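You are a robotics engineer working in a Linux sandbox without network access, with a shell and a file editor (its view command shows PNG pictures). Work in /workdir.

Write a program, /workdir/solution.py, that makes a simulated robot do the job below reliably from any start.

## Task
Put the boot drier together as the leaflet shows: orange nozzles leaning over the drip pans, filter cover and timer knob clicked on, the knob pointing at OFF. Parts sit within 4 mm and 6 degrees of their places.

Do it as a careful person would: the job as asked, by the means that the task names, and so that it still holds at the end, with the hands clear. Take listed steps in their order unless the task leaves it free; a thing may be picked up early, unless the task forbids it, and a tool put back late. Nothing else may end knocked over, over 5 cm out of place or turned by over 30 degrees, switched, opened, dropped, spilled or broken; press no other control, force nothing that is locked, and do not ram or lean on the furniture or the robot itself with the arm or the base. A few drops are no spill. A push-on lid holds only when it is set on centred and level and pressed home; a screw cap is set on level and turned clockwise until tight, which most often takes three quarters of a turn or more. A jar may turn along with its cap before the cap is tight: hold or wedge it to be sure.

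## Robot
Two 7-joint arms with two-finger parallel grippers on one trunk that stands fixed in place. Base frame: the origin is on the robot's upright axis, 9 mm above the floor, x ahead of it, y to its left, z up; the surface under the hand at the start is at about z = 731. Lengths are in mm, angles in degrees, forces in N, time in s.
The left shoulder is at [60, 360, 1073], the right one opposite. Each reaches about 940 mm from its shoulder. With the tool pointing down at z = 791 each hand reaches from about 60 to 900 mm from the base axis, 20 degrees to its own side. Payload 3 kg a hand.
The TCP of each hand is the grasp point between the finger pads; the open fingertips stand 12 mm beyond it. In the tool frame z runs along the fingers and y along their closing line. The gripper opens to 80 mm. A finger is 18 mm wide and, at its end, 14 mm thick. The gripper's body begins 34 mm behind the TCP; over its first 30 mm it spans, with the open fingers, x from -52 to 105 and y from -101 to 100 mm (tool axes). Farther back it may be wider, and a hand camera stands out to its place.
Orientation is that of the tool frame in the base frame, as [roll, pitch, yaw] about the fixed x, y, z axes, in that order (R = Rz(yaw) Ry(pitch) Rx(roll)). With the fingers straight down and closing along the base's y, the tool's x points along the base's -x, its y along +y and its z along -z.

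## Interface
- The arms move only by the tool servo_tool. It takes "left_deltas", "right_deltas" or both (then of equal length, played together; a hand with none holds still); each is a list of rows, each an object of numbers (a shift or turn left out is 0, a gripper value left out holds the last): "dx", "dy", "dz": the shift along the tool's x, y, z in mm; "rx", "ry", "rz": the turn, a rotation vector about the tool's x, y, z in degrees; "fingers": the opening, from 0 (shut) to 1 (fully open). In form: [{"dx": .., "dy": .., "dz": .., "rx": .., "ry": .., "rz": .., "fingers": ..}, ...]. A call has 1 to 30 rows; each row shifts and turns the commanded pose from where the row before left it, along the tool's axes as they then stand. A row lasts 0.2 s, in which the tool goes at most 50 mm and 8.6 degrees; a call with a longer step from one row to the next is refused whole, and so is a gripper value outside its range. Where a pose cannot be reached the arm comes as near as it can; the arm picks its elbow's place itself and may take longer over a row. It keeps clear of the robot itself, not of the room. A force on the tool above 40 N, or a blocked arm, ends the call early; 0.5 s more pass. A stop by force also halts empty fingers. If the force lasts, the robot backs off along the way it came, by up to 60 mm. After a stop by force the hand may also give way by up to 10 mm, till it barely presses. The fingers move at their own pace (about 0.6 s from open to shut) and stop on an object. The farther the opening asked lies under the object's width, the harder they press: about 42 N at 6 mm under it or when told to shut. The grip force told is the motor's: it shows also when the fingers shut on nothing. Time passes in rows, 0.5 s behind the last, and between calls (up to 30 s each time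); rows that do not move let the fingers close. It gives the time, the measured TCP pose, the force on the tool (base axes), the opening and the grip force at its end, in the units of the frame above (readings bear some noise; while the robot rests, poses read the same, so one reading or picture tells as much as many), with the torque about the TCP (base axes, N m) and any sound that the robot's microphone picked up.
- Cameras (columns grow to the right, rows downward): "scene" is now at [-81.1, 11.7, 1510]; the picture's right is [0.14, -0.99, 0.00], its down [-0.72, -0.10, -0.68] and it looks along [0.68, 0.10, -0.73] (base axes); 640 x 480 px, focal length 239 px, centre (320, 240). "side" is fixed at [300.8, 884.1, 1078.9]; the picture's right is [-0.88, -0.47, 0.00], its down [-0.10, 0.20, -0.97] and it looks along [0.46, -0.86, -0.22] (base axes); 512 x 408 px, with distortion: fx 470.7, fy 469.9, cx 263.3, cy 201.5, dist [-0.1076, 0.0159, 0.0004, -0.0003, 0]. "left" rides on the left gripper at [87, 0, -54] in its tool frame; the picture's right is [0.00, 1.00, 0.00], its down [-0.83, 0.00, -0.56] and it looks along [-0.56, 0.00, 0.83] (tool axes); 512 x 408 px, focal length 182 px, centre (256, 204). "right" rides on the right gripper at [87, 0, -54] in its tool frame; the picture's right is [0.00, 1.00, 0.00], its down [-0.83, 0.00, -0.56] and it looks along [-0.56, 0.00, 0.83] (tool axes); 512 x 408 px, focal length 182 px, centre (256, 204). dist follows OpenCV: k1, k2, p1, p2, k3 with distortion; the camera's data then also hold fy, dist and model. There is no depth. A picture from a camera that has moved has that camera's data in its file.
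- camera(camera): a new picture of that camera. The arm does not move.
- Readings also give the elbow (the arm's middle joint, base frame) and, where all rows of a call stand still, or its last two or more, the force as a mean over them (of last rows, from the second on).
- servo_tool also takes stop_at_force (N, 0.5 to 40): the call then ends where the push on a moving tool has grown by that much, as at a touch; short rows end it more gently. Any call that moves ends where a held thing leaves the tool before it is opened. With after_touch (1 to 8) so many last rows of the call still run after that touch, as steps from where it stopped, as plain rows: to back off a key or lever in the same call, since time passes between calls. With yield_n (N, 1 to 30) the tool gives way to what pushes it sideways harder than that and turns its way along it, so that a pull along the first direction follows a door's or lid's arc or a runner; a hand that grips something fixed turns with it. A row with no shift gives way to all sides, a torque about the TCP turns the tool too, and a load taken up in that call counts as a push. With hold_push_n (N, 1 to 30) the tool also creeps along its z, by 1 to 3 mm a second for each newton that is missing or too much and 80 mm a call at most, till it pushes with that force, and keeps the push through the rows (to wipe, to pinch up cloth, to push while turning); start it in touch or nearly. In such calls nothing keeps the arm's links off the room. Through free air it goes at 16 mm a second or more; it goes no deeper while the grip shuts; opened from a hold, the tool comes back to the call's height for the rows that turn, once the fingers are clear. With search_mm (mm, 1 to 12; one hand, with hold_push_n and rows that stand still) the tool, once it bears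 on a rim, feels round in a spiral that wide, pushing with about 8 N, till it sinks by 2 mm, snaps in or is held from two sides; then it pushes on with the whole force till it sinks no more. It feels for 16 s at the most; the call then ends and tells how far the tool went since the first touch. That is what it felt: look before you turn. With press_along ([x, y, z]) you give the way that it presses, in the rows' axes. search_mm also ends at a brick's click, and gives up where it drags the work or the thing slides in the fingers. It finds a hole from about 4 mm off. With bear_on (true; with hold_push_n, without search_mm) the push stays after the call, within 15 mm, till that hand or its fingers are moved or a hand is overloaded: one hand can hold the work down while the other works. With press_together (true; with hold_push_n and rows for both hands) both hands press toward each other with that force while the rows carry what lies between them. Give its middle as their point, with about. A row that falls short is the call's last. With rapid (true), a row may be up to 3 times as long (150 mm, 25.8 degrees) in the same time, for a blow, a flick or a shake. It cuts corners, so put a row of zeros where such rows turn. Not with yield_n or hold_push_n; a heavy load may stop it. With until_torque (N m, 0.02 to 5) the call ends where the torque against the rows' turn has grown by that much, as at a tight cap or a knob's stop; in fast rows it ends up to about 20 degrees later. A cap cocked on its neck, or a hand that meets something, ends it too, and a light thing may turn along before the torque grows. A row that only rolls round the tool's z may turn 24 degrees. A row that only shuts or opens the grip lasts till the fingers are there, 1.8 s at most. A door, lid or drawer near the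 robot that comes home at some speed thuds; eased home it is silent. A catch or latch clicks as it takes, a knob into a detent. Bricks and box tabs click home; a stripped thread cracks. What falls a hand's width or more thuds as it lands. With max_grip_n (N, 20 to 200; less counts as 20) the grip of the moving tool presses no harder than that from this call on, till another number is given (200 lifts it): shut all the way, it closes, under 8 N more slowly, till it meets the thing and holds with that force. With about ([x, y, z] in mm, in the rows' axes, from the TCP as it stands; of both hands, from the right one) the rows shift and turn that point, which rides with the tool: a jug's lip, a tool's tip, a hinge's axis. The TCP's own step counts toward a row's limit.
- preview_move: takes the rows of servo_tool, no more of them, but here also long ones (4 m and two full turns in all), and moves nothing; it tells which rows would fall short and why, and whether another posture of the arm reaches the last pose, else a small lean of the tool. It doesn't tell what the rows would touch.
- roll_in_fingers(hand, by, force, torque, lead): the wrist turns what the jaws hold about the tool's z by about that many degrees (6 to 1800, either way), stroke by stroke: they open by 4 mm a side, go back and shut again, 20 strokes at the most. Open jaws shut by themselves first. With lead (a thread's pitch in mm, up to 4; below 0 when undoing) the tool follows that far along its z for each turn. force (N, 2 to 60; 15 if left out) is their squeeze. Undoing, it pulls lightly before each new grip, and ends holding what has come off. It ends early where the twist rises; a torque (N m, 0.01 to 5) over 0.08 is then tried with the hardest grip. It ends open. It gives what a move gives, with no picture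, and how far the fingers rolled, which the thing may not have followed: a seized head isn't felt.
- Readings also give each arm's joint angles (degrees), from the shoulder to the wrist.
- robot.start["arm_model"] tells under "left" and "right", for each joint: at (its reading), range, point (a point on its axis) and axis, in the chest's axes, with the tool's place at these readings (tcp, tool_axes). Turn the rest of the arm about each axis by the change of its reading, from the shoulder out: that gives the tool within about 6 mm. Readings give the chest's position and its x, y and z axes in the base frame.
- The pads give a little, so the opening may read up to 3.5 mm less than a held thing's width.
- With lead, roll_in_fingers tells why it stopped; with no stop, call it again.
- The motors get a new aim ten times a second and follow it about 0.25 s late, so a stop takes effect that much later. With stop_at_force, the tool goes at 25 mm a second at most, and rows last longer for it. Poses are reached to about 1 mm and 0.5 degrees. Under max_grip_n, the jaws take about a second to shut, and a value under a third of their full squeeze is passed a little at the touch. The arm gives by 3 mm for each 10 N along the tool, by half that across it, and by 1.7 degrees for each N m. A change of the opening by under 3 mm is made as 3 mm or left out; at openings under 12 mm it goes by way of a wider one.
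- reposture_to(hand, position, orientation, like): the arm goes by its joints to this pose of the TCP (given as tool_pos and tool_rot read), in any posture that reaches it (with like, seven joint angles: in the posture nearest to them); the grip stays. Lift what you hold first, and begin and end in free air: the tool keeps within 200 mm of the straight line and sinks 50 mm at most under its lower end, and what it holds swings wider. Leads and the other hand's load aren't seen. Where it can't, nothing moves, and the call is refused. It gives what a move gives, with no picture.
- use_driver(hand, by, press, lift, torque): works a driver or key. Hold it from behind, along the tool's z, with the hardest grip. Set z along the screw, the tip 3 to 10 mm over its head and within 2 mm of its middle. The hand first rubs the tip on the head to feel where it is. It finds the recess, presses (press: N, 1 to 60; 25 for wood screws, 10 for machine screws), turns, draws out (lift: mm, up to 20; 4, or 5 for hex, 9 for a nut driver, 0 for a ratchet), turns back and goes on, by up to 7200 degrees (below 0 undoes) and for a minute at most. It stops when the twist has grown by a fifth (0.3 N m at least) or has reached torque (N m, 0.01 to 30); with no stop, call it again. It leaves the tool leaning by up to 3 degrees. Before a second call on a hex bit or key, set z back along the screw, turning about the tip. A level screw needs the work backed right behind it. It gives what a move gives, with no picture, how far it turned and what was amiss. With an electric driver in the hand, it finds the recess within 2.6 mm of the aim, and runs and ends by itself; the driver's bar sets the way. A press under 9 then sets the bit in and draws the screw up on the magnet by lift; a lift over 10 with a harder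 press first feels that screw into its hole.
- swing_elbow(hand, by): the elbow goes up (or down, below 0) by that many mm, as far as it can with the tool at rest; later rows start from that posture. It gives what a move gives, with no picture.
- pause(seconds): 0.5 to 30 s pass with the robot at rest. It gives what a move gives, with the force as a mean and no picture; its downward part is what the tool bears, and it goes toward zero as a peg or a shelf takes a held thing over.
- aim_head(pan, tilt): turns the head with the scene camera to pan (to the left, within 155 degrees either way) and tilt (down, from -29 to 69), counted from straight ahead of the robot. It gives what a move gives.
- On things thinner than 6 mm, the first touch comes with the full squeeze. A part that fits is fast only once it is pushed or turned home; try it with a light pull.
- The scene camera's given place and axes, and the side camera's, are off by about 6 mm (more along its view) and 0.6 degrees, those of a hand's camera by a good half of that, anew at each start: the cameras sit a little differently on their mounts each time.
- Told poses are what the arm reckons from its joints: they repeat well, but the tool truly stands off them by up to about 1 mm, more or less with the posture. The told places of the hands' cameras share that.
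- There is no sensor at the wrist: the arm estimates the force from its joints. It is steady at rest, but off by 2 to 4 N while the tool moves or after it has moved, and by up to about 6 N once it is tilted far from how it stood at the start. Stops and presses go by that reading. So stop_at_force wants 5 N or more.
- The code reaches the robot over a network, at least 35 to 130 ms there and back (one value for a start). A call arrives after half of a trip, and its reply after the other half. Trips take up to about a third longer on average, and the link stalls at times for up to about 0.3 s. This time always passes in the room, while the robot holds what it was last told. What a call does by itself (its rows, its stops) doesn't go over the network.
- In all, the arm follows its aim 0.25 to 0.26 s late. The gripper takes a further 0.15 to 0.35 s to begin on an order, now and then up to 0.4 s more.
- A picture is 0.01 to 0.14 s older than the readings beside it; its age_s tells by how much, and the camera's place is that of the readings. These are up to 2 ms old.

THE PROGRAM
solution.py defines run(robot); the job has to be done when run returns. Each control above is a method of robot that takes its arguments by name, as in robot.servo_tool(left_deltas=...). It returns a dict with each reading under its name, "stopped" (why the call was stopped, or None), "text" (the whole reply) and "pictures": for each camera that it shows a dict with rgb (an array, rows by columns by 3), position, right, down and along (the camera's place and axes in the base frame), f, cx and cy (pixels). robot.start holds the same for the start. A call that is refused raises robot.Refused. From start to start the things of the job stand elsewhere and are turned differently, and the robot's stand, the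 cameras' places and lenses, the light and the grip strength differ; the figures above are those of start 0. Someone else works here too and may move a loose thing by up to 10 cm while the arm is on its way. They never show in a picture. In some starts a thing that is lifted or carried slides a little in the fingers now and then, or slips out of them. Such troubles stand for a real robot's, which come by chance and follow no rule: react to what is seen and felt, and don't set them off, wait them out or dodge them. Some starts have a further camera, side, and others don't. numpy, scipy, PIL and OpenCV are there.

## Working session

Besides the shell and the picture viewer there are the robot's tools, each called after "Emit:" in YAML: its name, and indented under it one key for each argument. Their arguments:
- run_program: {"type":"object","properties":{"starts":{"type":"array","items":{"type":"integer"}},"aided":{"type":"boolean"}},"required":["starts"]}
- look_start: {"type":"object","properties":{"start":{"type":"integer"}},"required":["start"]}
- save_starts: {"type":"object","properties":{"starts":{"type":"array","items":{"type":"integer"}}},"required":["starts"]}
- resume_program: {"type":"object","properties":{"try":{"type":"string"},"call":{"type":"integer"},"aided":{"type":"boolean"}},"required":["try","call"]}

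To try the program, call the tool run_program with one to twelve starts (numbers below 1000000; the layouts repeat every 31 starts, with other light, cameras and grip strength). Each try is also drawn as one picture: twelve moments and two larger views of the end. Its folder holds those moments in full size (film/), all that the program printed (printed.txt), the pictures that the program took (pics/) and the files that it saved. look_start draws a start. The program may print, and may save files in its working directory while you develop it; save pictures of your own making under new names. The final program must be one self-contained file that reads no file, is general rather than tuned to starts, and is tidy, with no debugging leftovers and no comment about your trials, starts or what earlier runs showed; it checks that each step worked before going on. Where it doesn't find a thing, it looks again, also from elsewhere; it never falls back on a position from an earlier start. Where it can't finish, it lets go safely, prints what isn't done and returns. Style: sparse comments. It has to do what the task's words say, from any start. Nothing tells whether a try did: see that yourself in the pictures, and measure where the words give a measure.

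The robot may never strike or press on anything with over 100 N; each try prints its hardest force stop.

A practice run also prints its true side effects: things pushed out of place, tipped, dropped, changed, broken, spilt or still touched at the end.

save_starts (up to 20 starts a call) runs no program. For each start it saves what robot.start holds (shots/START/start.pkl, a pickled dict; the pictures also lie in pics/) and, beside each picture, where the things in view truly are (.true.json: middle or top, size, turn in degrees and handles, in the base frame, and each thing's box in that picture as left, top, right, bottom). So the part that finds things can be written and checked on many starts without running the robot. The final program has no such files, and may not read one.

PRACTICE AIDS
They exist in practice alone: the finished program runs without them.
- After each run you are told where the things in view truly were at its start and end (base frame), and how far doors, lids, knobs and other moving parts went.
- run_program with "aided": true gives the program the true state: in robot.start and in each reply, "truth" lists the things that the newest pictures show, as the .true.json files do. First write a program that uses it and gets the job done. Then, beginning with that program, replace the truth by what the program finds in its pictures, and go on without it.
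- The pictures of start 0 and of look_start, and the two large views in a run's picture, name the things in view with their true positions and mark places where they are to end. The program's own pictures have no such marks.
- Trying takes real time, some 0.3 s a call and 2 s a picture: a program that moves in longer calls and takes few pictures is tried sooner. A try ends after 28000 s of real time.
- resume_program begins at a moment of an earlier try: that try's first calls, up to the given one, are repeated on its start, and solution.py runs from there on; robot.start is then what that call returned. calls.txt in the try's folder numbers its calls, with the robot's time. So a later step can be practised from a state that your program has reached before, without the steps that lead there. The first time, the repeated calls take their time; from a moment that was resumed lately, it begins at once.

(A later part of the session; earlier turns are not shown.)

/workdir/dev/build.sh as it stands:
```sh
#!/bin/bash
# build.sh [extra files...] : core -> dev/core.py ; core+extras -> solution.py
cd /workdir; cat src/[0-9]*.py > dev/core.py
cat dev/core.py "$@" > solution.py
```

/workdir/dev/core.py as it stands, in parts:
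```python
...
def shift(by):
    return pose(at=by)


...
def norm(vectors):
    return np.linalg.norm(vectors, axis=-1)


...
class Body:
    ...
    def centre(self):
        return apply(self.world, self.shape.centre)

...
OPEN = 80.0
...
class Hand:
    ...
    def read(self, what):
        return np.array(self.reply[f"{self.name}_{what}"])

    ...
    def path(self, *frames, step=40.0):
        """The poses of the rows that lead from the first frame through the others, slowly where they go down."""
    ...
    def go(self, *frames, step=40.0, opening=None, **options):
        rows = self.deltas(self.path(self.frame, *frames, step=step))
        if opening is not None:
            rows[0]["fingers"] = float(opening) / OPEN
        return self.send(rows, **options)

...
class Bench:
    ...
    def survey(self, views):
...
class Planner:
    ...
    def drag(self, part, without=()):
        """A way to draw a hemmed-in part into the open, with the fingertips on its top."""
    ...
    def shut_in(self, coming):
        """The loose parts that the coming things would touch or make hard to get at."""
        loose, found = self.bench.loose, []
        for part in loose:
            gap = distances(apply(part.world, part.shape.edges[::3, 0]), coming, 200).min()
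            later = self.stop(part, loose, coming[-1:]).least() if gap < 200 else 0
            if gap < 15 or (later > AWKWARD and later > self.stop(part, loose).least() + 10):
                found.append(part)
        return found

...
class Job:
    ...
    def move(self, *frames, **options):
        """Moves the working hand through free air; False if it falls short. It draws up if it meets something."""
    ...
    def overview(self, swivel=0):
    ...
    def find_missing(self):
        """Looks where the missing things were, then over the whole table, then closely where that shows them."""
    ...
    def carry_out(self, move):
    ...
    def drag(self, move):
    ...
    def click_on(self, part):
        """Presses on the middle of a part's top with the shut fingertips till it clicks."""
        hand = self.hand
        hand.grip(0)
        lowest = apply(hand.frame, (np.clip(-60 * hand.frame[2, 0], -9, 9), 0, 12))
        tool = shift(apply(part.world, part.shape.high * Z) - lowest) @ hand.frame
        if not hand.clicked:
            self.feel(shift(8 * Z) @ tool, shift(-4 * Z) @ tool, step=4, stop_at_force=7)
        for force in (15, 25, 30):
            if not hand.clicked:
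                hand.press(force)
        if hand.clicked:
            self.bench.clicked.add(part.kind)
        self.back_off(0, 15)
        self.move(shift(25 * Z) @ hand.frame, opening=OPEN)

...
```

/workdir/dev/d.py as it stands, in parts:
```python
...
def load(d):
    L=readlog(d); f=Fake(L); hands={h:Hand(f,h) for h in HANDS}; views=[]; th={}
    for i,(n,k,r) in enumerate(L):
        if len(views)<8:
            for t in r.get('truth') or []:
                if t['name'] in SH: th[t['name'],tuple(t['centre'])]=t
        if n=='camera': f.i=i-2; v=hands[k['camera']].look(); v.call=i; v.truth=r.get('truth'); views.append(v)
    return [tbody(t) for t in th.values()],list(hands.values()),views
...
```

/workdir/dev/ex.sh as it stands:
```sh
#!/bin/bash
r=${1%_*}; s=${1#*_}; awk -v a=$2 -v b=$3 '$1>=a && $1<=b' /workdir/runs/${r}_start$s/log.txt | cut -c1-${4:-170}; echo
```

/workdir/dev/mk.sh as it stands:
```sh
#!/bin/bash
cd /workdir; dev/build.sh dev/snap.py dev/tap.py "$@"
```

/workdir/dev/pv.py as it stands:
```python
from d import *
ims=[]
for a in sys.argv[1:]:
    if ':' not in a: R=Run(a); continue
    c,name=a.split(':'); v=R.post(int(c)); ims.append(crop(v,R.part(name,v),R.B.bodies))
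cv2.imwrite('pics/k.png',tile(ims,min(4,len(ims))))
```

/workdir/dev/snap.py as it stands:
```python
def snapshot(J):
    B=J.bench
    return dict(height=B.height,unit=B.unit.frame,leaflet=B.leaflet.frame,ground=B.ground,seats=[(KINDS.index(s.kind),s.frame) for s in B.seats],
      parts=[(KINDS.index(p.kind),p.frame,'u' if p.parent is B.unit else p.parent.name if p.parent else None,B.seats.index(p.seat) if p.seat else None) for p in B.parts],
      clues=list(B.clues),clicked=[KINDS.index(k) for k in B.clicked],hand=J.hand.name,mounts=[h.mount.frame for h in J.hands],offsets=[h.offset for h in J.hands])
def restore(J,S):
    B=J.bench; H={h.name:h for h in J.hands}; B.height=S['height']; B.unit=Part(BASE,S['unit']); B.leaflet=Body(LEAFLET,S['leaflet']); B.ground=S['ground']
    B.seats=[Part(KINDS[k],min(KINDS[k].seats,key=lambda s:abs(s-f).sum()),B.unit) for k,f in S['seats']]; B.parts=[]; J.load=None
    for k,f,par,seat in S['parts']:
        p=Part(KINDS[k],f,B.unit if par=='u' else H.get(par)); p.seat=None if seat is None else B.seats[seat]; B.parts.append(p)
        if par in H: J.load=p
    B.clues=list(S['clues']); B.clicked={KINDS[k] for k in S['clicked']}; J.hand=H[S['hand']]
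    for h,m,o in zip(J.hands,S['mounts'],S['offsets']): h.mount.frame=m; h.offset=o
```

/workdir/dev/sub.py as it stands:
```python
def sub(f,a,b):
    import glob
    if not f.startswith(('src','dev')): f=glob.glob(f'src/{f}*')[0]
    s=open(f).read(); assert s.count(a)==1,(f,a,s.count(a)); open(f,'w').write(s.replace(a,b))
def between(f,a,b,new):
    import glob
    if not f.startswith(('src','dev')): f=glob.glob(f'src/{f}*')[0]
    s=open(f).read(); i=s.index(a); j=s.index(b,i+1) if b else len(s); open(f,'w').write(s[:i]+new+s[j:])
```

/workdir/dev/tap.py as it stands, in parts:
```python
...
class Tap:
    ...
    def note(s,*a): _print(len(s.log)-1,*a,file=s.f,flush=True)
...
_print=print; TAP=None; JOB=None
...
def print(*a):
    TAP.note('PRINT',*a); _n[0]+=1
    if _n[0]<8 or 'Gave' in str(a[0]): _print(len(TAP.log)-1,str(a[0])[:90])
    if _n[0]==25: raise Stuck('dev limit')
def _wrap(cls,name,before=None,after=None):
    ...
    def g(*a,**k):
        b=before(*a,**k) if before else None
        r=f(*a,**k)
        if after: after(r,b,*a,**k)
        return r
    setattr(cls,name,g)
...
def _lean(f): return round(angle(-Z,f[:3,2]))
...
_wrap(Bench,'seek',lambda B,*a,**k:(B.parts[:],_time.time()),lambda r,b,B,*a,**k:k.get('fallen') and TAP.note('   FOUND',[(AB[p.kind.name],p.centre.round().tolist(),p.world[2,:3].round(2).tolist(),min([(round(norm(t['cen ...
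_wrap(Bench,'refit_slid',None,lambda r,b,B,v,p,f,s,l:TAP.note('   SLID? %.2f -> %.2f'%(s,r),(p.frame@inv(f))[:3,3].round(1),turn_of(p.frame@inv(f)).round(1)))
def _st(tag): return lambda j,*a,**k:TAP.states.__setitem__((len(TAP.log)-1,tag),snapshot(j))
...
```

```bash
cd /workdir && python3 - <<'E'
import sys; sys.path.insert(0,'dev')
from sub import *
sub('dev/tap.py','lambda r,b,B,v,p,f,s,l:TAP','lambda r,b,B,v,p,f,s:TAP')
sub('dev/tap.py','''        b=before(*a,**k) if before else None
        r=f(*a,**k)
        if after: after(r,b,*a,**k)
''','''        b=None
        try: b=before(*a,**k) if before else None
        except Exception as e: TAP.note('HOOK',name,e)
        r=f(*a,**k)
        try: after and after(r,b,*a,**k)
        except Exception as e: TAP.note('HOOK',name,e)
''')
E
dev/mk.sh; rm -rf runs/025_*; python3 -m pyflakes dev/core.py 2>&1 | head -5
```

```text
python3.13: No module named pyflakes
```

Emit:
run_program:
  starts: [311,315,316,317,318,321,322]
  aided: true

```text
start 311: the program ran to its end; ended at 750 s after 403 calls; force stops 0; side effects: none; picture: runs/026_start311/film.png
truly, at the start (base frame, mm): drier unit middle [648.0, 77.0, 777.0], turned -88.0 degrees; boot duct middle [590.0, 364.0, 789.0], turned -127.0 degrees; boot nozzle middle [733.0, 275.0, 786.0], turned -127.0 degrees; glove duct middle [493.0, 148.0, 769.0], turned -8.0 degrees; glove paddle middle [857.0, 304.0, 787.0], turned 118.0 degrees; drip pan middle [478.0, 217.0, 750.0], turned -102.0 degrees; boot duct middle [826.0, 91.0, 789.0], turned 128.0 degrees; boot nozzle middle [807.0, -181.0, 786.0], turned 69.0 degrees; glove duct middle [807.0, -46.0, 769.0], turned -105.0 degrees; glove paddle middle [696.0, -187.0, 787.0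], turned -47.0 degrees; drip pan middle [512.0, -154.0, 750.0], turned -84.0 degrees; air filter middle [424.0, 87.0, 752.0], turned 22.0 degrees; cedar block middle [411.0, -126.0, 754.0], turned 77.0 degrees; filter cover middle [484.0, 11.0, 755.0], turned -73.0 degrees; timer knob middle [699.0, -269.0, 751.0], turned 18.0 degrees
truly, at the end (base frame, mm): drier unit middle [648.0, 77.0, 777.0], turned -88.0 degrees; boot duct middle [700.0, -31.0, 842.0], turned 92.0 degrees; boot nozzle middle [678.0, 188.0, 916.0], turned -88.0 degrees; glove duct middle [701.0, 117.0, 822.0], turned -87.0 degrees; glove paddle middle [701.0, 118.0, 879.0], turned 93.0 degrees; drip pan middle [614.0, -29.0, 803.0], turned 93.0 degrees; boot duct middle [692.0, 189.0, 842.0], turned 92.0 degrees; boot nozzle middle [687.0, -31.0, 916.0], turned -88.0 degrees; glove duct middle [704.0, 42.0, 822.0], turned -88.0 degrees; glove paddle middle [704.0, 42.0, 879.0], turned -87.0 degrees; drip pan middle [607.0, 181.0, 803.0], turned -88.0 degrees; air filter middle [606.0, 105.0, 807.0], turned -88.0 degrees; cedar block middle [656.0, 77.0, 807.0], turned 85.0 degrees; filter cover middle [605.0, 106.0, 808.0], turned 92.0 degrees; timer knob middle [604.0, 36.0, 804.0], turned -88.0 degrees; splash guard middle [595.0, -849.0, 752.0], turned -90.0 degrees
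215 the glove duct isn't where it was

start 315: the program ran to its end; ended at 726 s after 406 calls; force stops 0; side effects: none; picture: runs/026_start315/film.png
truly, at the start (base frame, mm): drier unit middle [752.0, 252.0, 780.0], turned -6.0 degrees; boot duct middle [446.0, 504.0, 792.0], turned 9.0 degrees; boot nozzle middle [657.0, 426.0, 789.0], turned -54.0 degrees; glove duct middle [537.0, 508.0, 772.0], turned -70.0 degrees; glove paddle middle [842.0, 440.0, 790.0], turned -1.0 degrees; drip pan middle [481.0, 388.0, 753.0], turned 55.0 degrees; boot duct middle [487.0, 70.0, 792.0], turned 144.0 degrees; boot nozzle middle [733.0, -28.0, 789.0], turned 66.0 degrees; glove duct middle [638.0, 95.0, 772.0], turned -46.0 degrees; glove paddle middle [732.0, -137.0, 790.0], turned -91.0 degrees; drip pan middle [585.0, -44.0, 753.0], turned -98.0 degrees; air filter middle [512.0, 152.0, 755.0], turned 162.0 degrees; cedar block middle [661.0, -57.0, 757.0], turned -10.0 degrees; filter cover middle [537.0, 264.0, 758.0], turned -71.0 degrees; timer knob middle [619.0, -219.0, 754.0], turned -55.0 degrees
truly, at the end (base frame, mm): drier unit middle [716.0, 229.0, 780.0], turned -1.0 degrees; boot duct middle [608.0, 279.0, 845.0], turned 179.0 degrees; boot nozzle middle [607.0, 266.0, 919.0], turned -1.0 degrees; glove duct middle [756.0, 282.0, 825.0], turned -1.0 degrees; glove paddle middle [756.0, 282.0, 882.0], turned 179.0 degrees; drip pan middle [821.0, 189.0, 806.0], turned -1.0 degrees; boot duct middle [828.0, 275.0, 845.0], turned 179.0 degrees; boot nozzle middle [828.0, 261.0, 919.0], turned -1.0 degrees; glove duct middle [680.0, 284.0, 825.0], turned 179.0 degrees; glove paddle middle [680.0, 283.0, 882.0],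 turned 179.0 degrees; drip pan middle [610.0, 193.0, 806.0], turned 179.0 degrees; air filter middle [686.0, 188.0, 810.0], turned 179.0 degrees; cedar block middle [716.0, 237.0, 810.0], turned -80.0 degrees; filter cover middle [686.0, 188.0, 811.0], turned 179.0 degrees; timer knob middle [755.0, 182.0, 807.0], turned -1.0 degrees; pot stand middle [652.0, -923.0, 779.0], turned -86.0 degrees
142 the timer knob doesn't sit as it should

start 316: the program ran to its end; ended at 982 s after 522 calls; force stops 0; side effects: none; picture: runs/026_start316/film.png
truly, at the start (base frame, mm): drier unit middle [764.0, 46.0, 780.0], turned -94.0 degrees; boot duct middle [567.0, 347.0, 792.0], turned -52.0 degrees; boot nozzle middle [783.0, 278.0, 789.0], turned -54.0 degrees; glove duct middle [909.0, 425.0, 772.0], turned -82.0 degrees; glove paddle middle [646.0, 416.0, 790.0], turned 9.0 degrees; drip pan middle [583.0, 254.0, 753.0], turned 117.0 degrees; boot duct middle [570.0, -196.0, 792.0], turned 0.0 degrees; boot nozzle middle [770.0, -180.0, 789.0], turned -164.0 degrees; glove duct middle [620.0, -190.0, 772.0], turned -79.0 degrees; glove paddle middle [881.0, -76.0, 790.0], turned -71.0 degrees; drip pan middle [519.0, -9.0, 753.0], turned -120.0 degrees; air filter middle [552.0, 135.0, 755.0], turned 95.0 degrees; cedar block middle [428.0, -49.0, 757.0], turned 134.0 degrees; filter cover middle [617.0, 9.0, 758.0], turned -40.0 degrees; timer knob middle [440.0, -116.0, 754.0], turned 152.0 degrees
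truly, at the end (base frame, mm): drier unit middle [764.0, 46.0, 780.0], turned -94.0 degrees; boot duct middle [803.0, -68.0, 845.0], turned 86.0 degrees; boot nozzle middle [807.0, 153.0, 919.0], turned -93.0 degrees; glove duct middle [821.0, 79.0, 825.0], turned -94.0 degrees; glove paddle middle [815.0, 4.0, 882.0], turned 87.0 degrees; drip pan middle [735.0, 154.0, 806.0], turned -95.0 degrees; boot duct middle [821.0, 152.0, 845.0], turned -94.0 degrees; boot nozzle middle [790.0, -67.0, 919.0], turned -94.0 degrees; glove duct middle [815.0, 4.0, 825.0], turned 86.0 degrees; glove paddle middle [821.0, 79.0, 882.0], turned -94.0 degrees; drip pan middle [718.0, -56.0, 806.0], turned -94.0 degrees; air filter middle [724.0, 80.0, 809.0], turned 86.0 degrees; cedar block middle [773.0, 46.0, 810.0], turned -67.0 degrees; filter cover middle [725.0, 79.0, 811.0], turned 85.0 degrees; timer knob middle [715.0, 10.0, 807.0], turned -95.0 degrees; splash guard middle [610.0, -850.0, 755.0], turned -93.0 degrees
43 the air filter left the fingers
220 the drip pan left the fingers
380 the boot duct left the fingers

start 317: the program ran to its end; ended at 920 s after 489 calls; force stops 0; side effects: none; picture: runs/026_start317/film.png
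truly, at the start (base frame, mm): drier unit middle [783.0, 37.0, 768.0], turned -99.0 degrees; boot duct middle [903.0, 26.0, 780.0], turned 165.0 degrees; boot nozzle middle [797.0, 288.0, 778.0], turned 89.0 degrees; glove duct middle [876.0, 403.0, 760.0], turned -117.0 degrees; glove paddle middle [628.0, 368.0, 779.0], turned 113.0 degrees; drip pan middle [654.0, 229.0, 742.0], turned -169.0 degrees; boot duct middle [805.0, -367.0, 780.0], turned 109.0 degrees; boot nozzle middle [849.0, -212.0, 778.0], turned 121.0 degrees; glove duct middle [652.0, 27.0, 760.0], turned 171.0 degrees; glove paddle middle [751.0, -245.0, 779.0], turned -20.0 degrees; drip pan middle [544.0, -150.0, 742.0], turned -172.0 degrees; air filter middle [603.0, 162.0, 744.0], turned 172.0 degrees; cedar block middle [637.0, -134.0, 746.0], turned 156.0 degrees; filter cover middle [569.0, 47.0, 747.0], turned 37.0 degrees; timer knob middle [568.0, -267.0, 743.0], turned 51.0 degrees
truly, at the end (base frame, mm): drier unit middle [783.0, 37.0, 768.0], turned -99.0 degrees; boot duct middle [847.0, 138.0, 833.0], turned -99.0 degrees; boot nozzle middle [834.0, 141.0, 908.0], turned -98.0 degrees; glove duct middle [831.0, -9.0, 813.0], turned -99.0 degrees; glove paddle middle [842.0, 66.0, 871.0], turned -100.0 degrees; drip pan middle [762.0, 147.0, 795.0], turned -99.0 degrees; boot duct middle [813.0, -79.0, 833.0], turned -99.0 degrees; boot nozzle middle [799.0, -76.0, 908.0], turned -99.0 degrees; glove duct middle [842.0, 66.0, 813.0], turned 80.0 degrees; glove paddle middle [831.0, -9.0, 871.0], turned 81.0 degrees; drip pan middle [729.0, -61.0, 795.0], turned 81.0 degrees; air filter middle [746.0, 73.0, 798.0], turned -99.0 degrees; cedar block middle [791.0, 36.0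, 799.0], turned 79.0 degrees; filter cover middle [746.0, 73.0, 800.0], turned 81.0 degrees; timer knob middle [731.0, 5.0, 796.0], turned -100.0 degrees; splash guard middle [527.0, -889.0, 744.0], turned -100.0 degrees
56 the filter cover isn't where it was
348 the boot duct left the fingers

start 318: the program ran to its end; ended at 953 s after 523 calls; force stops 0; side effects: none; picture: runs/026_start318/film.png
truly, at the start (base frame, mm): drier unit middle [715.0, 75.0, 770.0], turned -98.0 degrees; boot duct middle [806.0, 491.0, 782.0], turned 100.0 degrees; boot nozzle middle [917.0, 256.0, 779.0], turned 126.0 degrees; glove duct middle [533.0, 232.0, 762.0], turned 85.0 degrees; glove paddle middle [712.0, 346.0, 780.0], turned -150.0 degrees; drip pan middle [431.0, 263.0, 743.0], turned 87.0 degrees; boot duct middle [458.0, -151.0, 782.0], turned 150.0 degrees; boot nozzle middle [676.0, -126.0, 779.0], turned -94.0 degrees; glove duct middle [828.0, -178.0, 762.0], turned 162.0 degrees; glove paddle middle [763.0, -156.0, 780.0], turned -131.0 degrees; drip pan middle [577.0, -172.0, 743.0], turned 74.0 degrees; air filter middle [549.0, 36.0, 745.0], turned -138.0 degrees; cedar block middle [698.0, -222.0, 747.0], turned 68.0 degrees; filter cover middle [436.0, 73.0, 748.0], turned -21.0 degrees; timer knob middle [607.0, -252.0, 744.0], turned -142.0 degrees
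truly, at the end (base frame, mm): drier unit middle [715.0, 75.0, 770.0], turned -98.0 degrees; boot duct middle [777.0, 178.0, 835.0], turned 83.0 degrees; boot nozzle middle [763.0, 179.0, 909.0], turned -97.0 degrees; glove duct middle [773.0, 105.0, 815.0], turned 83.0 degrees; glove paddle middle [773.0, 104.0, 872.0], turned 83.0 degrees; drip pan middle [691.0, 184.0, 796.0], turned 83.0 degrees; boot duct middle [748.0, -41.0, 835.0], turned 82.0 degrees; boot nozzle middle [734.0, -39.0, 909.0], turned -98.0 degrees; glove duct middle [764.0, 30.0, 815.0], turned -97.0 degrees; glove paddle middle [764.0, 30.0, 872.0], turned -97.0 degrees; drip pan middle [663.0, -25.0, 796.0], turned -98.0 degrees; air filter middle [677.0, 110.0, 800.0], turned -98.0 degrees; cedar block middle [723.0, 74.0, 800.0], turned -45.0 degrees; filter cover middle [677.0, 110.0, 801.0], turned 82.0 degrees; timer knob middle [664.0, 41.0, 797.0], turned -99.0 degrees; splash guard middle [691.0, -831.0, 745.0], turned -86.0 degrees
89 things have changed round the timer knob
226 the glove duct left the fingers

start 321: the program ran to its end; ended at 786 s after 406 calls; force stops 0; side effects: none; picture: runs/026_start321/film.png
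truly, at the start (base frame, mm): drier unit middle [680.0, 80.0, 784.0], turned -108.0 degrees; boot duct middle [862.0, 341.0, 796.0], turned -18.0 degrees; boot nozzle middle [758.0, 306.0, 794.0], turned -176.0 degrees; glove duct middle [619.0, 366.0, 776.0], turned -58.0 degrees; glove paddle middle [689.0, 411.0, 795.0], turned -141.0 degrees; drip pan middle [324.0, 188.0, 758.0], turned -120.0 degrees; boot duct middle [699.0, -144.0, 796.0], turned 132.0 degrees; boot nozzle middle [603.0, -299.0, 794.0], turned -72.0 degrees; glove duct middle [561.0, -226.0, 776.0], turned -61.0 degrees; glove paddle middle [780.0, -163.0, 795.0], turned -175.0 degrees; drip pan middle [514.0, -136.0, 758.0], turned 157.0 degrees; air filter middle [485.0, 148.0, 760.0], turned 35.0 degrees; cedar block middle [414.0, -135.0, 762.0], turned 71.0 degrees; filter cover middle [449.0, 58.0, 763.0], turned -3.0 degrees; timer knob middle [460.0, -212.0, 759.0], turned -129.0 degrees
truly, at the end (base frame, mm): drier unit middle [680.0, 80.0, 784.0], turned -108.0 degrees; boot duct middle [759.0, 171.0, 849.0], turned -107.0 degrees; boot nozzle middle [746.0, 174.0, 924.0], turned -107.0 degrees; glove duct middle [743.0, 101.0, 829.0], turned -107.0 degrees; glove paddle middle [743.0, 100.0, 887.0], turned -107.0 degrees; drip pan middle [611.0, -8.0, 811.0], turned 72.0 degrees; boot duct middle [692.0, -39.0, 849.0], turned -107.0 degrees; boot nozzle middle [679.0, -35.0, 924.0], turned -107.0 degrees; glove duct middle [720.0, 28.0, 829.0], turned 72.0 degrees; glove paddle middle [720.0, 28.0, 887.0], turned -108.0 degrees; drip pan middle [676.0, 193.0, 811.0], turned -108.0 degrees; air filter middle [649.0, 122.0, 814.0], turned 72.0 degrees; cedar block middle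 [688.0, 78.0, 815.0], turned -131.0 degrees; filter cover middle [649.0, 122.0, 816.0], turned 72.0 degrees; timer knob middle [624.0, 56.0, 812.0], turned -108.0 degrees; splash guard middle [546.0, -881.0, 760.0], turned -92.0 degrees
56 the filter cover isn't where it was

start 322: the program ran to its end; ended at 943 s after 480 calls; force stops 0; side effects: none; picture: runs/026_start322/film.png
truly, at the start (base frame, mm): drier unit middle [816.0, 1.0, 779.0], turned -179.0 degrees; boot duct middle [717.0, 384.0, 791.0], turned 47.0 degrees; boot nozzle middle [681.0, 187.0, 788.0], turned 165.0 degrees; glove duct middle [547.0, 299.0, 771.0], turned -174.0 degrees; glove paddle middle [803.0, 278.0, 789.0], turned -32.0 degrees; drip pan middle [346.0, 99.0, 752.0], turned -148.0 degrees; boot duct middle [573.0, -344.0, 791.0], turned 76.0 degrees; boot nozzle middle [647.0, -251.0, 788.0], turned 131.0 degrees; glove duct middle [633.0, -115.0, 771.0], turned -69.0 degrees; glove paddle middle [533.0, -281.0, 789.0], turned -8.0 degrees; drip pan middle [524.0, -129.0, 752.0], turned 3.0 degrees; air filter middle [506.0, 112.0, 754.0], turned -73.0 degrees; cedar block middle [522.0, 10.0, 756.0], turned 1.0 degrees; filter cover middle [599.0, -39.0, 757.0], turned 42.0 degrees; timer knob middle [447.0, -138.0, 753.0], turned 89.0 degrees; leaflet middle [886.0, -387.0, 876.0], turned -106.0 degrees
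truly, at the end (base frame, mm): drier unit middle [721.0, -5.0, 779.0], turned 178.0 degrees; boot duct middle [609.0, -49.0, 844.0], turned 178.0 degrees; boot nozzle middle [830.0, -44.0, 918.0], turned 177.0 degrees; glove duct middle [680.0, -58.0, 824.0], turned 178.0 degrees; glove paddle middle [680.0, -58.0, 881.0], turned 178.0 degrees; drip pan middle [826.0, 29.0, 805.0], turned -2.0 degrees; boot duct middle [829.0, -57.0, 844.0], turned -2.0 degrees; boot nozzle middle [610.0, -35.0, 918.0], turned 178.0 degrees; glove duct middle [757.0, -60.0, 824.0], turned 178.0 degrees; glove paddle middle [757.0, -60.0, 881.0], turned -2.0 degrees; drip pan middle [618.0, 37.0, 805.0], turned -2.0 degrees; air filter middle [752.0, 36.0, 809.0], turned -2.0 degrees; cedar block middle [721.0, -13.0, 809.0], turned -93.0 degrees; filter cover middle [752.0, 36.0, 810.0], turned -2.0 degrees; timer knob middle [682.0, 42.0, 806.0], turned 177.0 degrees; splash guard middle [523.0, -940.0, 754.0], turned -94.0 degrees
359 the boot duct doesn't sit as it should
```

```bash
cd /workdir && export OMP_NUM_THREADS=1; python3 dev/ev.py 026 | grep start | cut -c1-200; dev/ex.sh 026_315 122 160 150; dev/ex.sh 026_322 350 378 150; dev/ex.sh 026_318 86 108 150
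```

```text
026_start311 404 calls 749.8 s 15 carries 11 slid? 16 ['timer knob 0.8 z0.7 y0 t0']
026_start315 407 calls 725.5 s 16 carries 6 slid? 16 ['timer knob 0.4 z0.7 y0 t0']
026_start316 523 calls 981.7 s 20 carries 5 slid? 16 ['boot duct 1.5 z0.7 y0 t180', 'air filter 1.2 z-1.3 y0 t3', 'timer knob 0.8 z0.7 y-1 t0']
026_start317 490 calls 919.9 s 19 carries 12 slid? 16 ['timer knob 0.4 z0.7 y-1 t0']
026_start318 524 calls 952.7 s 21 carries 5 slid? 16 ['timer knob 0.8 z0.7 y-1 t0']
026_start321 407 calls 786.0 s 15 carries 4 slid? 16 ['timer knob 0.2 z0.7 y0 t0']
026_start322 481 calls 943.4 s 18 carries 3 slid? 16 ['timer knob 0.7 z0.7 y-1 t0']
123    see [ 0.   0.5 -0.3] pa98 ce97 gp79 kn79 ('held', [0.0, 0.1, 0.0], [-0.0, 0.0, -0.0])
127    see [ 0.3  0.8 -0.4] U90 co90 kn78 no91 no94 ('held', [-0.2, 0.0, 0.0], [0.0, 0.0, 0.0])
130    see [ 0.   0.7 -0.3] U91 co91 gd97 kn79 no93 ('held', [0.1, -0.0, 0.0], [0.0, 0.0, 0.0])
131    push 1.7 -> 1.7 True [-0.7  0.5  1.7]
132    settle kn 0.0 0.0 False
134    grip 0.0 27.9 [-0.6  0.5  1.1]
137    ! snap 
140    click True
142    see [ 0.1  0.5 -0.2] U91 co92 gd95 kn92 no91 no87
142    mark 0.48 6.0 yaw 5.0 [-1.0]
142    settle kn 1.3 6.4 False
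142 PRINT the timer knob doesn't sit as it should
155    see [-0.3  0.3  0.2] U81 gp95 co93 pa96 ce92 gd67 no86 no74
155    WAYUP kn False 1.0 5 48 [0]
155    mark 0.40 0.0 yaw -1.4 [-1.0]
155    settle kn 0.4 0.1 True
155    FOUND [('kn', [755.0, 182.0, 805.0], [-0.0, -0.0, 1.0], (2, 0))] missing [] 1.1s
155    FOUND [] missing [] 0.0s
155    see [-0.   0.2  0.1] U81 gp95 co93 pa96 ce92 gd68 no86 no74 kn85
155    FOUND [] missing [] 0.0s
155    see [0.  0.1 0. ] U81 gp95 co94 pa96 ce92 gd68 no86 no74 kn85
155 CARRY cedar block left cost 24 w 26 38.0 at [660. -57. 756.] lean 0 0 seat [ 0.  0. 26.]
158    see [-0.9 -0.6 -0.5] pa82 ce73 gd86 no77
160    grip 24.9 35.4 [-1.8  0.7  0.9]

351    see [ 0.6 -0.9 -0.6] gp94 pa97 no91 co86 pa97 ce91 kn94 gp93 bd96 ('held', [-0.0, 0.0, 0.1], [-0.0, 0.0, -0.0])
353    !  3 (right hand): it sank and bears again, or is held from two sides; the com [-2.4, -1.9, 0.5]
354    push 2.8 -> 2.9 True [-3.   0.8 14.7]
355    settle bd 0.0 0.0 True
359    see [ 0.3 -0.5 -0.2] U89 gp93 pa98 no87 co96 ce89 kn92 gp87 bd74
359    settle bd 3.4 1.1 False
359 PRINT the boot duct doesn't sit as it should
372    see [ 0.   0.8 -0.1] U60 gp87 pa83 gd91 gd76 no88 co93 pa79 ce85 kn88 gp77 no87
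372    settle bd 0.4 0.4 True
372    FOUND [('bd', [829.0, -57.0, 842.0], [-0.01, 0.0, 1.0], (2, 0))] missing [] 1.6s
372    FOUND [] missing [] 0.0s
372    see [-0.  -0.1 -0. ] U68 gp88 pa85 gd91 gd86 no88 co93 pa87 ce85 kn88 gp90 no87 bd88
372    FOUND [] missing [] 0.0s
372    see [-0.  -0.1 -0. ] U68 gp88 pa86 gd92 gd86 no88 co93 pa87 ce85 kn88 gp90 no87 bd88
372 CARRY boot duct left cost 18 w 44 56.0 at [718. 385. 790.] lean 15 15 seat [ 1.7 -0.  86.3]

89    see [-0.5  0.2  0.3] pa90 gd98 gp95 kn78 ce76 no96
89    mark 0.36 42.7 yaw -143.7 [-142.0]
89 PRINT things have changed round the timer knob
89 CARRY timer knob right cost 25 w 30 42.0 at [ 606. -252.  743.] lean 0 0 seat [ 0.  0. 17.]
93    see [-1.   0.4  0.2] pa95 gd96 bd99 kn79 ce97 no85
93    mark 0.44 2.1 yaw -142.2 [-142.0]
95    grip 29.1 33.0 [-0.9 -0.8 -0.2]
98    see [-0.6  0.5  0.3] pa91 gd98 bd99 kn93 ce87 no90 ('held', [-0.2, -0.0, 0.0], [0.0, 0.0, 0.0])
102    see [-0.1 -1.2 -0.3] U86 gd98 co74 kn93 no94 ('held', [-0.2, 0.1, 0.0], [-0.0, 0.0, 0.0])
105    see [-0.1 -0.9 -0.1] U78 gd94 co72 kn94 no92 ('held', [-0.1, -0.0, 0.0], [-0.0, 0.0, -0.0])
106    push 1.9 -> 1.9 True [-0.1 -1.6  0.3]
107    settle kn 0.0 0.0 False
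```

```bash
cd /workdir && cat > dev/t53.py <<'E'
import pickle,numpy as np,glob,re,sys
w=lambda a:(a+180)%360-180
out=[];ft=[]
for d in sorted(sum([glob.glob('runs/%s_start*'%p) for p in sys.argv[1:]],[])):
    try: T=open(d+'/log.txt').read().split('\n'); L=pickle.load(open(d+'/log.pkl','rb'))
    except Exception: continue
    cur=None; e=None
    def tr(i,name):
        for n,k,r in L[i::-1]:
            for t in r.get('truth') or []:
                if t['name']==name: return t
    for l in T:
        if 'CARRY' in l: cur=l
        if m:=re.search(r'mark \S+ \S+ yaw (\S+) \[(\S+)\]',l): e=w(float(m[1])-float(m[2]))
        m=re.match(r'(\d+)\s+push (\S+) -> (\S+) True',l)
        if m and 'knob' in cur:
            i=int(m[1]); j=i
            while L[j][0]!='camera': j-=1
            out.append([round(e,1)]+[int(w(tr(x,'timer knob')['yaw']-tr(x,'drier unit')['yaw'])) for x in (j,i,len(L)-1)])
        if m and 'air filter' in cur: i=int(m[1]); ft.append((d[5:8]+d[14:],*[tr(x,'air filter')['tilt'] for x in (i-2,i,i+4,len(L)-1)]))
print(out); print(len(ft),[f for f in ft if max(f[1:])>1])
E
python3 dev/t53.py 016 019 020 021 024 026; dev/ex.sh 026_316 43 125 130 | grep -v "see \["
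```

```text
[[0.1, 0, 0, 0], [0.6, -1, 0, 0], [0.8, -1, -2, -2], [1.5, -1, -1, -1], [0.7, -2, 0, 0], [0.5, 0, 0, 0], [0.1, -1, 0, 0], [0.8, 0, -1, -1], [-0.6, 0, 0, 0], [0.0, 0, 0, 0], [-0.6, 1, 0, 0], [0.5, 0, 0, 0], [1.0, -1, -1, -1], [-0.8, 1, 0, 0], [1.9, -3, -3, -3], [1.5, -1, -2, -2], [1.0, -2, -1, 7], [-7.6, 7, 7, 7], [0.7, -1, -1, -1], [0.2, 0, 0, 0], [-0.1, 0, 0, 0], [-0.2, 1, 0, 0], [0.2, 0, 0, 0], [0.8, 0, -1, -1], [-0.3, 0, -1, -1], [-0.4, 0, 0, 0], [-0.4, 0, 1, 1], [0.5, 0, 0, 0], [0.2, -1, -1, -1], [-1.1, 0, 0, 0], [0.2, 1, 1, 1], [1.2, -1, -1, -1], [-1.5, 1, 1, 1], [0.6, -1, -1, -1], [0.3, 0, 0, 0], [-0.2, 0, 0, 0], [1.0, -1, 0, -1], [0.9, -1, -1, -1], [-0.2, 0, 0, -1], [-0.2, 0, 0, 0], [1.2, -1, -1, -1]]
43 [('016114', 27, 26, 30, 30), ('016118', 1, 2, 2, 2), ('016120', 24, 18, 12, 2), ('01696', 24, 23, 23, 19), ('019108', 2, 3, 3, 3), ('019114', 2, 2, 2, 0), ('01962', 3, 3, 3, 3), ('020231', 1, 0, 15, 2), ('021301', 1, 2, 2, 1), ('021304', 1, 2, 2, 2), ('021306', 0, 0, 0, 3), ('024307', 2, 1, 1, 0), ('024309', 1, 2, 2, 1), ('024310', 2, 2, 2, 4), ('026316', 1, 8, 8, 3), ('026317', 2, 2, 2, 2), ('026321', 2, 2, 2, 2)]
43 PRINT the air filter left the fingers
56    WAYUP fi False -1.0 -5 64 [165]
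56    FOUND [('fi', [618.0, 175.0, 755.0], [0.0, 0.0, -1.0], (13, 165))] missing [] 1.1s
56    FOUND [] missing [] 0.0s
56    FOUND [] missing [] 0.0s
56 CARRY air filter right cost 102 w 30 42.0 at [618. 175. 755.] lean 30 60 [460. 140. 768.] [-7.9  0.  -2.6]
62    WAYUP fi False -1.0 64 92 [165]
64    grip 29.2 42.8 [-0.7 -0.8  1.5]
67    SLID? 0.03 -> 0.86 [-0.3  0.  -1.6] [-0.1  0.1  0.1]
79    WAYUP fi False -0.0 92 92 [90]
79 CARRY air filter left cost 47 w 30 42.0 at [460. 139. 768.] lean 60 30 seat [-9.1  0.  26.8]
86    WAYUP fi False -0.0 92 92 [90]
88    grip 29.0 42.7 [-0.8  1.9  2.1]
95    SLID? 0.40 -> 0.85 [ 0. -0. -0.] [-0.  0. -0.]
100    !  3 (left hand): it sank and bears again, or is held from two sides; the comm [-0.6, 4.0, -7.7]
100    push 8.0 -> 0.5 True [2.7 2.1 1.5]
101    settle fi 0.0 0.0 True
104    WAYUP fi False 1.0 92 118 [8]
104    settle fi 0.8 1.2 True
104 CARRY filter cover right cost 25 w 44 56.0 at [618.   9. 757.] lean 15 15 seat [ 3.  -0.  25.1]
112    grip 43.2 42.9 [-0.5 -0.8  0.7]
115    SLID? 0.01 -> 0.82 [-0.3 -0.4  0.7] [-0.2  1.4 -0.3]
124    !  3 (right hand): it sank and bears again, or is held from two sides; the com [-1.0, -1.3, -9.1]
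124    push 10.7 -> 1.8 True [ 0.1 -2.5  3.2]
125    settle co 0.0 0.0 False
```

```bash
cd /workdir && export OMP_NUM_THREADS=1; python3 dev/pv.py 026_315 142:knob 026_316 104:filter; sed -n '/^def find_mark/,$p' src/35_seek.py
```

```text
def find_mark(views, knob, scene):
    """Turns the knob's frame to where the pictures show its white line. Returns how clear the line is."""
    def paleness(view, points):
        colours = sample(view.rgb, view.pixels(apply(view.seen(knob), points)))
        return colours[..., 2] / (colours[..., 0] + 10)

    def shows_top(view):
        ring = apply(view.seen(knob), prism(disc(22), 20))
        pixels = view.pixels(ring)
        return view.within(pixels).all() and (abs(view.cast(pixels, scene)[0] - norm(ring)) < 1).all()

    views = sorted(filter(shows_top, views), key=lambda view: norm(view.seen(knob)[:3, 3]))
    spins = np.arange(0, 360, 3)
    spokes = np.array([apply(turn(spin * Z), block([0], range(5, 12), [20.4])) for spin in spins])
    score = sum((np.median(paleness(view, spokes), axis=1) / len(views) for view in views), np.zeros(len(spins)))
    score = ndimage.gaussian_filter1d(score - np.median(score), 2, mode="wrap")
    if score.max() > 0.04:
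        knob.frame = knob.frame @ turn(spins[score.argmax()] * Z)
        aside, along = np.arange(-4, 4.1, 0.25), np.arange(4, 11.1, 0.5)
        for _ in range(2 if norm(views[0].seen(knob)[:3, 3]) < 170 else 0):
            pale = paleness(views[0], block(aside, along, [20.4]).reshape(len(aside), -1, 3))
            pale = np.maximum(pale - 0.7 * np.percentile(pale, 30) - 0.3 * pale.max(), 1e-6)
            slope = np.polyfit(along, aside @ pale / pale.sum(0), 1)[0]
            knob.frame = knob.frame @ turn(-np.degrees(np.arctan(slope)) * Z)
    return score.max()


def relief(view, part, scene):
    """How patterned a flat part's top looks in a picture, and how much that picture counts."""
    face = block(*[np.linspace(-0.72, 0.72, 15)] * 2, [1])
    face = face[norm(face[:, :2]) < (0.75 if part.shape is KNOB else 2)]
    points = apply(view.seen(part), face * part.shape.high)
    pixels = view.pixels(points)
    facing = -unit(points.mean(0)) @ view.seen(part)[:3, 2]
    if facing < 0.35 or not view.within(pixels).all() or (view.cast(pixels, scene)[0] < norm(points) - 2).any():
        return 1, 0
    red, green, blue = sample(view.rgb, pixels[None])[0].T
    level = 255 * blue / (red + 10) if part.shape is KNOB else green
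    low, high = np.percentile(level - face @ np.linalg.lstsq(face, level, rcond=None)[0], (3, 97))
    return high - low + 1, np.sqrt(ConvexHull(pixels).volume) * max(part.world[2, 2], 0.2)


def set_right_way_up(views, part, scene):
    """Turns a part's frame over once the pictures show its patterned top where its plain underside should be."""
    frames = {1: part.frame, -1: part.frame @ turn(180 * X, part.shape.centre)}
    for view, sign in itertools.product(views, frames):
        part.frame = frames[sign]
        pattern, weight = relief(view, part, scene)
        part.right_way_up += sign * weight * np.clip(np.log(pattern / part.kind.pattern), -1, 1)
    part.frame, part.right_way_up = frames[-1 if part.right_way_up < 0 else 1], abs(part.right_way_up)


def read_marks(views, part, scene):
    """Settles what a loose part's outline leaves open."""
    if part.kind.pattern:
        set_right_way_up(views, part, scene)
    if part.shape is KNOB and part.world[2, 2] > 0.9:
        find_mark(views, part, scene)


class Volume:
    """The paints that some pictures show at the nodes of a grid in space."""

    def __init__(self, views, low, high, pitch, screens=()):
        self.low, self.pitch = np.array(low, float), pitch
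        self.size = tuple(np.ceil((high - self.low) / pitch).astype(int))
        self.nodes = nodes = self.low + pitch * np.indices(self.size).reshape(3, -1).T
        self.counts = np.zeros((len(nodes), HIDDEN + 1), np.uint8)
        for view in views:
            self.counts[np.arange(len(nodes)), view.paint_at(nodes, screens)] += 1
        self.seen = np.maximum(len(views) - self.counts[:, HIDDEN], min(len(views), 3)).astype(np.float32)

    def clear(self, bodies):
        taken = distances(self.nodes, bodies, 3) < 3
        self.counts[taken] = 0
        self.counts[taken, TABLE] = self.seen[taken]

    def table_top(self):
        """Places in the grid's lowest layer that lie well within the table's edges, and how far."""
        wood = ndimage.binary_opening((self.counts[:, TABLE] > 0.6 * self.seen).reshape(self.size)[..., 0], iterations=3)
        inset = ndimage.distance_transform_edt(np.pad(ndimage.binary_fill_holes(wood), 1))[1:-1:5, 1:-1:5] * self.pitch
        return self.nodes.reshape(*self.size, 3)[::5, ::5, 0, :2][inset > 80], inset[inset > 80]

    def votes(self, shape, against):
        weights = {TABLE: -against, GREY: -against / 2, **LOOKS[shape]}
        votes = sum(self.counts[:, paint] * np.float32(w) for paint, w in weights.items()) / self.seen
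        return votes.clip(-against / 3, 1).reshape(self.size)

    def footprint(self, shape):
        """The pose, up to a half turn, at which a big thing's foot fits the grid's lowest layer best."""
        margin = int(shape.radius / self.pitch) + 4
        votes = np.pad(self.votes(shape, 2)[..., 0], margin)
        nodes = self.pitch * block(*[np.arange(-margin, margin + 1)] * 2, [0])
        found = []
        for spin in range(-180, 0, 3):
            out = (abs(apply(turn(-spin * Z), nodes)) - shape.high)[:, :2].max(1).reshape(2 * margin + 1, -1)
            inside, around = np.where(out < -15, 0.3, out < 0), (out > 0) & (out < 15)
            scores = cv2.matchTemplate(votes, np.float32(inside / inside.sum() - around / around.sum()), cv2.TM_CCORR)
            cell = np.unravel_index(scores.argmax(), scores.shape)
            found.append((scores[cell], shift(self.low + self.pitch * np.r_[cell, 0]) @ turn(spin * Z)))
        return max(found, key=first)[1]

    def proposals(self, shape, stances, count):
        """The poses, among all shifts and spins of the stances, at which the colours fit the shape best."""
        margin = int(shape.radius * 1.3 / self.pitch) + 2
        votes = np.pad(self.votes(shape, 0.7), ((margin, margin), (margin, margin), (0, margin)))
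        strides, found = np.array(votes.strides) // votes.itemsize, []
        for stance in stances:
            height = apply(stance, shape.centre)[2]
            cells = np.argwhere(votes[:, :, round((height - self.low[2]) / self.pitch)] > 0.3)
            if not len(cells):
                continue
            frames = [turn(spin * Z) @ stance for spin in range(0, 360, 15)]
            frames = [shift(-apply(f, shape.centre) * (1, 1, 0)) @ f for f in frames]
            scores = np.zeros((len(cells), len(frames)))
            for (i, frame), (sign, points) in itertools.product(enumerate(frames), zip((1, -1), shape.skin)):
                steps = ((apply(frame, points) - self.low * Z) / self.pitch).round().astype(int)
                steps = steps[steps[:, 2] >= 0] @ strides
                scores[:, i] += sign * votes.ravel()[(cells @ strides[:2])[:, None] + steps].mean(1)
            places = np.c_[self.low[:2] + (cells - margin) * self.pitch, np.zeros(len(cells))]
            for _ in range(count):
                cell, i = np.unravel_index(scores.argmax(), scores.shape)
                found.append((scores[cell, i], shift(places[cell]) @ frames[i]))
                scores[norm(places - places[cell]) < 0.7 * shape.radius] = 0
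        return [frame for score, frame in sorted(found, key=first, reverse=True) if score > 0.25]

    def judge(self, shape):
        """A function that tells how well the colours fit the shape at each of many poses."""
        votes = np.pad(self.votes(shape, 0.7), 1, constant_values=-0.2)

        def mean_vote(frames, points):
            cells = ((spread(frames, points) - self.low) / self.pitch + 1.5).astype(int)
            return votes.ravel()[np.ravel_multi_index(cells.T, votes.shape, mode="clip")].mean(0)

        return lambda frames: mean_vote(frames, shape.skin[0]) - mean_vote(frames, shape.skin[1])

    def tumbled(self, shape, count):
        """The poses, turned in any way, at which the colours fit the shape best."""
        random, judge = np.random.default_rng(0), self.judge(shape)
        solid = ndimage.uniform_filter(self.votes(shape, 0.7), 5).ravel()
        if solid.max() < 0.3:
            return []
        middles = random.choice(self.nodes[solid > 0.8 * solid.max()], (100, 60))
        turns = Rotation.random(100 * 60, random).as_matrix().reshape(100, 60, 3, 3)
        for scale, kept in ((1, 70), (0.7, 50), (0.5, 35), (0.3, count), (0.2, count), (0, count)):
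            frames = np.tile(np.eye(4), (len(turns), 60, 1, 1))
            frames[..., :3, :3], frames[..., :3, 3] = turns, middles - turns @ shape.centre
            scores = judge(frames.reshape(-1, 4, 4)).reshape(-1, 60)
            rows = np.argsort(-scores.max(1))[:kept]
            best = rows, scores[rows].argmax(1)
            jolts = random.normal(0, scale, (2, 60, 3)) * np.linspace(0, 1, 60)[:, None] ** 0.5
            middles = middles[best][:, None] + 6 * jolts[0]
            turns = Rotation.from_rotvec(0.35 * jolts[1]).as_matrix() @ turns[best][:, None]
        return list(frames[best])
```

View /workdir/pics/k.png

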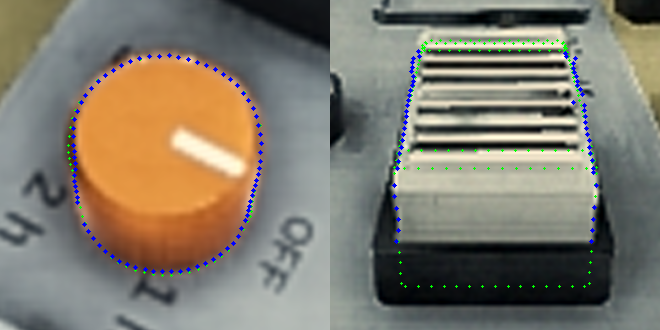

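```bash
cd /workdir && python3 - <<'E'
import sys; sys.path.insert(0,'dev')
from sub import *
sub('35','< 170 else 0','< 200 else 0')
sub('70','self.move(shift(25 * Z) @ hand.frame, opening=OPEN)','self.move(shift(20 * Z) @ hand.frame, opening=OPEN)')
E
cat > dev/x_drag.py <<'E'
def _work(self):
    bench=self.bench
    for hand in self.hands: hand.go(hand.rest)
    bench.survey(self.overview())
    for name in ('drip pan','filter cover','air filter','timer knob'):
        part=max([p for p in bench.loose if p.kind.name==name],key=lambda p:p.centre[0])
        tr=lambda:min([t for t in TAP.truth if t['name']==name],key=lambda t:norm(t['centre']-part.centre))
        m=self.planner.drag(part)
        if not m: _print(name,'none'); continue
        self.carry_out(m); self.find_missing()
        _print(name,'lean',_lean(m.tool),'by',m.by.round(),'went',(tr()['centre']-part.centre).round(),tr()['tilt'])
Job.work=_work
E
dev/mk.sh dev/x_drag.py
```

```text
(no output)
```

Emit:
run_program:
  starts: [311]
  aided: true

```text
start 311: the program ran to its end; ended at 331 s after 109 calls; force stops 1, the hardest at 40 N; side effects: none; picture: runs/027_start311/film.png
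truly, at the start (base frame, mm): drier unit middle [648.0, 77.0, 777.0], turned -88.0 degrees; boot duct middle [590.0, 364.0, 789.0], turned -127.0 degrees; boot nozzle middle [733.0, 275.0, 786.0], turned -127.0 degrees; glove duct middle [493.0, 148.0, 769.0], turned -8.0 degrees; glove paddle middle [857.0, 304.0, 787.0], turned 118.0 degrees; drip pan middle [478.0, 217.0, 750.0], turned -102.0 degrees; boot duct middle [826.0, 91.0, 789.0], turned 128.0 degrees; boot nozzle middle [807.0, -181.0, 786.0], turned 69.0 degrees; glove duct middle [807.0, -46.0, 769.0], turned -105.0 degrees; glove paddle middle [696.0, -187.0, 787.0], turned -47.0 degrees; drip pan middle [512.0, -154.0, 750.0], turned -84.0 degrees; air filter middle [424.0, 87.0, 752.0], turned 22.0 degrees; cedar block middle [411.0, -126.0, 754.0], turned 77.0 degrees; filter cover middle [484.0, 11.0, 755.0], turned -73.0 degrees; timer knob middle [699.0, -269.0, 751.0], turned 18.0 degrees
truly, at the end (base frame, mm): drier unit middle [648.0, 77.0, 777.0], turned -88.0 degrees; boot duct middle [590.0, 364.0, 789.0], turned -127.0 degrees; boot nozzle middle [733.0, 275.0, 786.0], turned -127.0 degrees; glove duct middle [493.0, 148.0, 769.0], turned -8.0 degrees; glove paddle middle [857.0, 304.0, 787.0], turned 118.0 degrees; drip pan middle [478.0, 217.0, 750.0], turned -102.0 degrees; boot duct middle [826.0, 91.0, 789.0], turned 128.0 degrees; boot nozzle middle [807.0, -181.0, 786.0], turned 69.0 degrees; glove duct middle [807.0, -46.0, 769.0], turned -105.0 degrees; glove paddle middle [696.0, -187.0, 787.0], turned -47.0 degrees; drip pan middle [512.0, -154.0, 750.0], turned -84.0 degrees; air filter middle [438.0, 76.0, 752.0], turned 21.0 degrees; cedar block middle [411.0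, -126.0, 754.0], turned 77.0 degrees; filter cover middle [482.0, -12.0, 755.0], turned -73.0 degrees; timer knob middle [681.0, -283.0, 751.0], turned 19.0 degrees; splash guard middle [595.0, -849.0, 752.0], turned -90.0 degrees
drip pan lean 0 by [ 26. -46.   0.] went [ 0. -0.  1.] 0
filter cover lean 0 by [ -3. -27.   0.] went [ -2. -22.   1.] 0
air filter lean 0 by [ 16. -12.   0.] went [ 14. -11.   1.] 0
timer knob lean 0 by [-19. -14.   0.] went [-17. -13.   1.] 0
```

```bash
cd /workdir && grep -n "DRAG\| ! \|PRINT" runs/027_start311/log.txt | cut -c1-200; python3 - <<'E'
import pickle,numpy as np
L=pickle.load(open('/workdir/runs/027_start311/log.pkl','rb'))
for i,(n,k,r) in enumerate(L):
    if r.get('stopped') and 'as much as was asked' not in r['stopped']:
        h='left' if 'left_deltas' in k else 'right'
        print(r['stopped'][:400])
        for j in range(i-2,i+3):
            n,k,r=L[j]
            if h+'_tool_pos' in r: print(j,r[h+'_tool_pos'],r[h+'_ft_force'],r[h+'_width'],len(k.get(h+'_deltas',[])),{a:b for a,b in k.items() if 'deltas' not in a and a!='press_along'})
E
```

```text
2:29 DRAG drip pan [ 512. -154.  749.] [ 26. -46.   0.]
10:46 DRAG filter cover [484.  10. 754.] [ -3. -27.   0.]
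11:48    !  13 (right hand): the force on the tool passed its limit at 40 N (the readin
19:64 DRAG air filter [424.  87. 751.] [ 16. -12.   0.]
27:86 DRAG timer knob [ 698. -270.  750.] [-19. -14.   0.]
stopped in row 13 (right hand): the force on the tool passed its limit at 40 N (the readings are from after the stop); the commanded pose is now the measured one
47 [484.9, 10.1, 822.6] [-0.2, 0.7, 1.9] 0.0 17 {}
48 [485.0, 11.3, 781.3] [-0.4, 0.3, -0.2] 0.0 13 {'stop_at_force': 6}
49 [483.1, -14.2, 781.2] [-0.3, 2.7, 7.9] 0.0 9 {'hold_push_n': 6}
50 [482.6, -15.9, 818.6] [1.1, 1.4, -1.0] 0.0 5 {}
```

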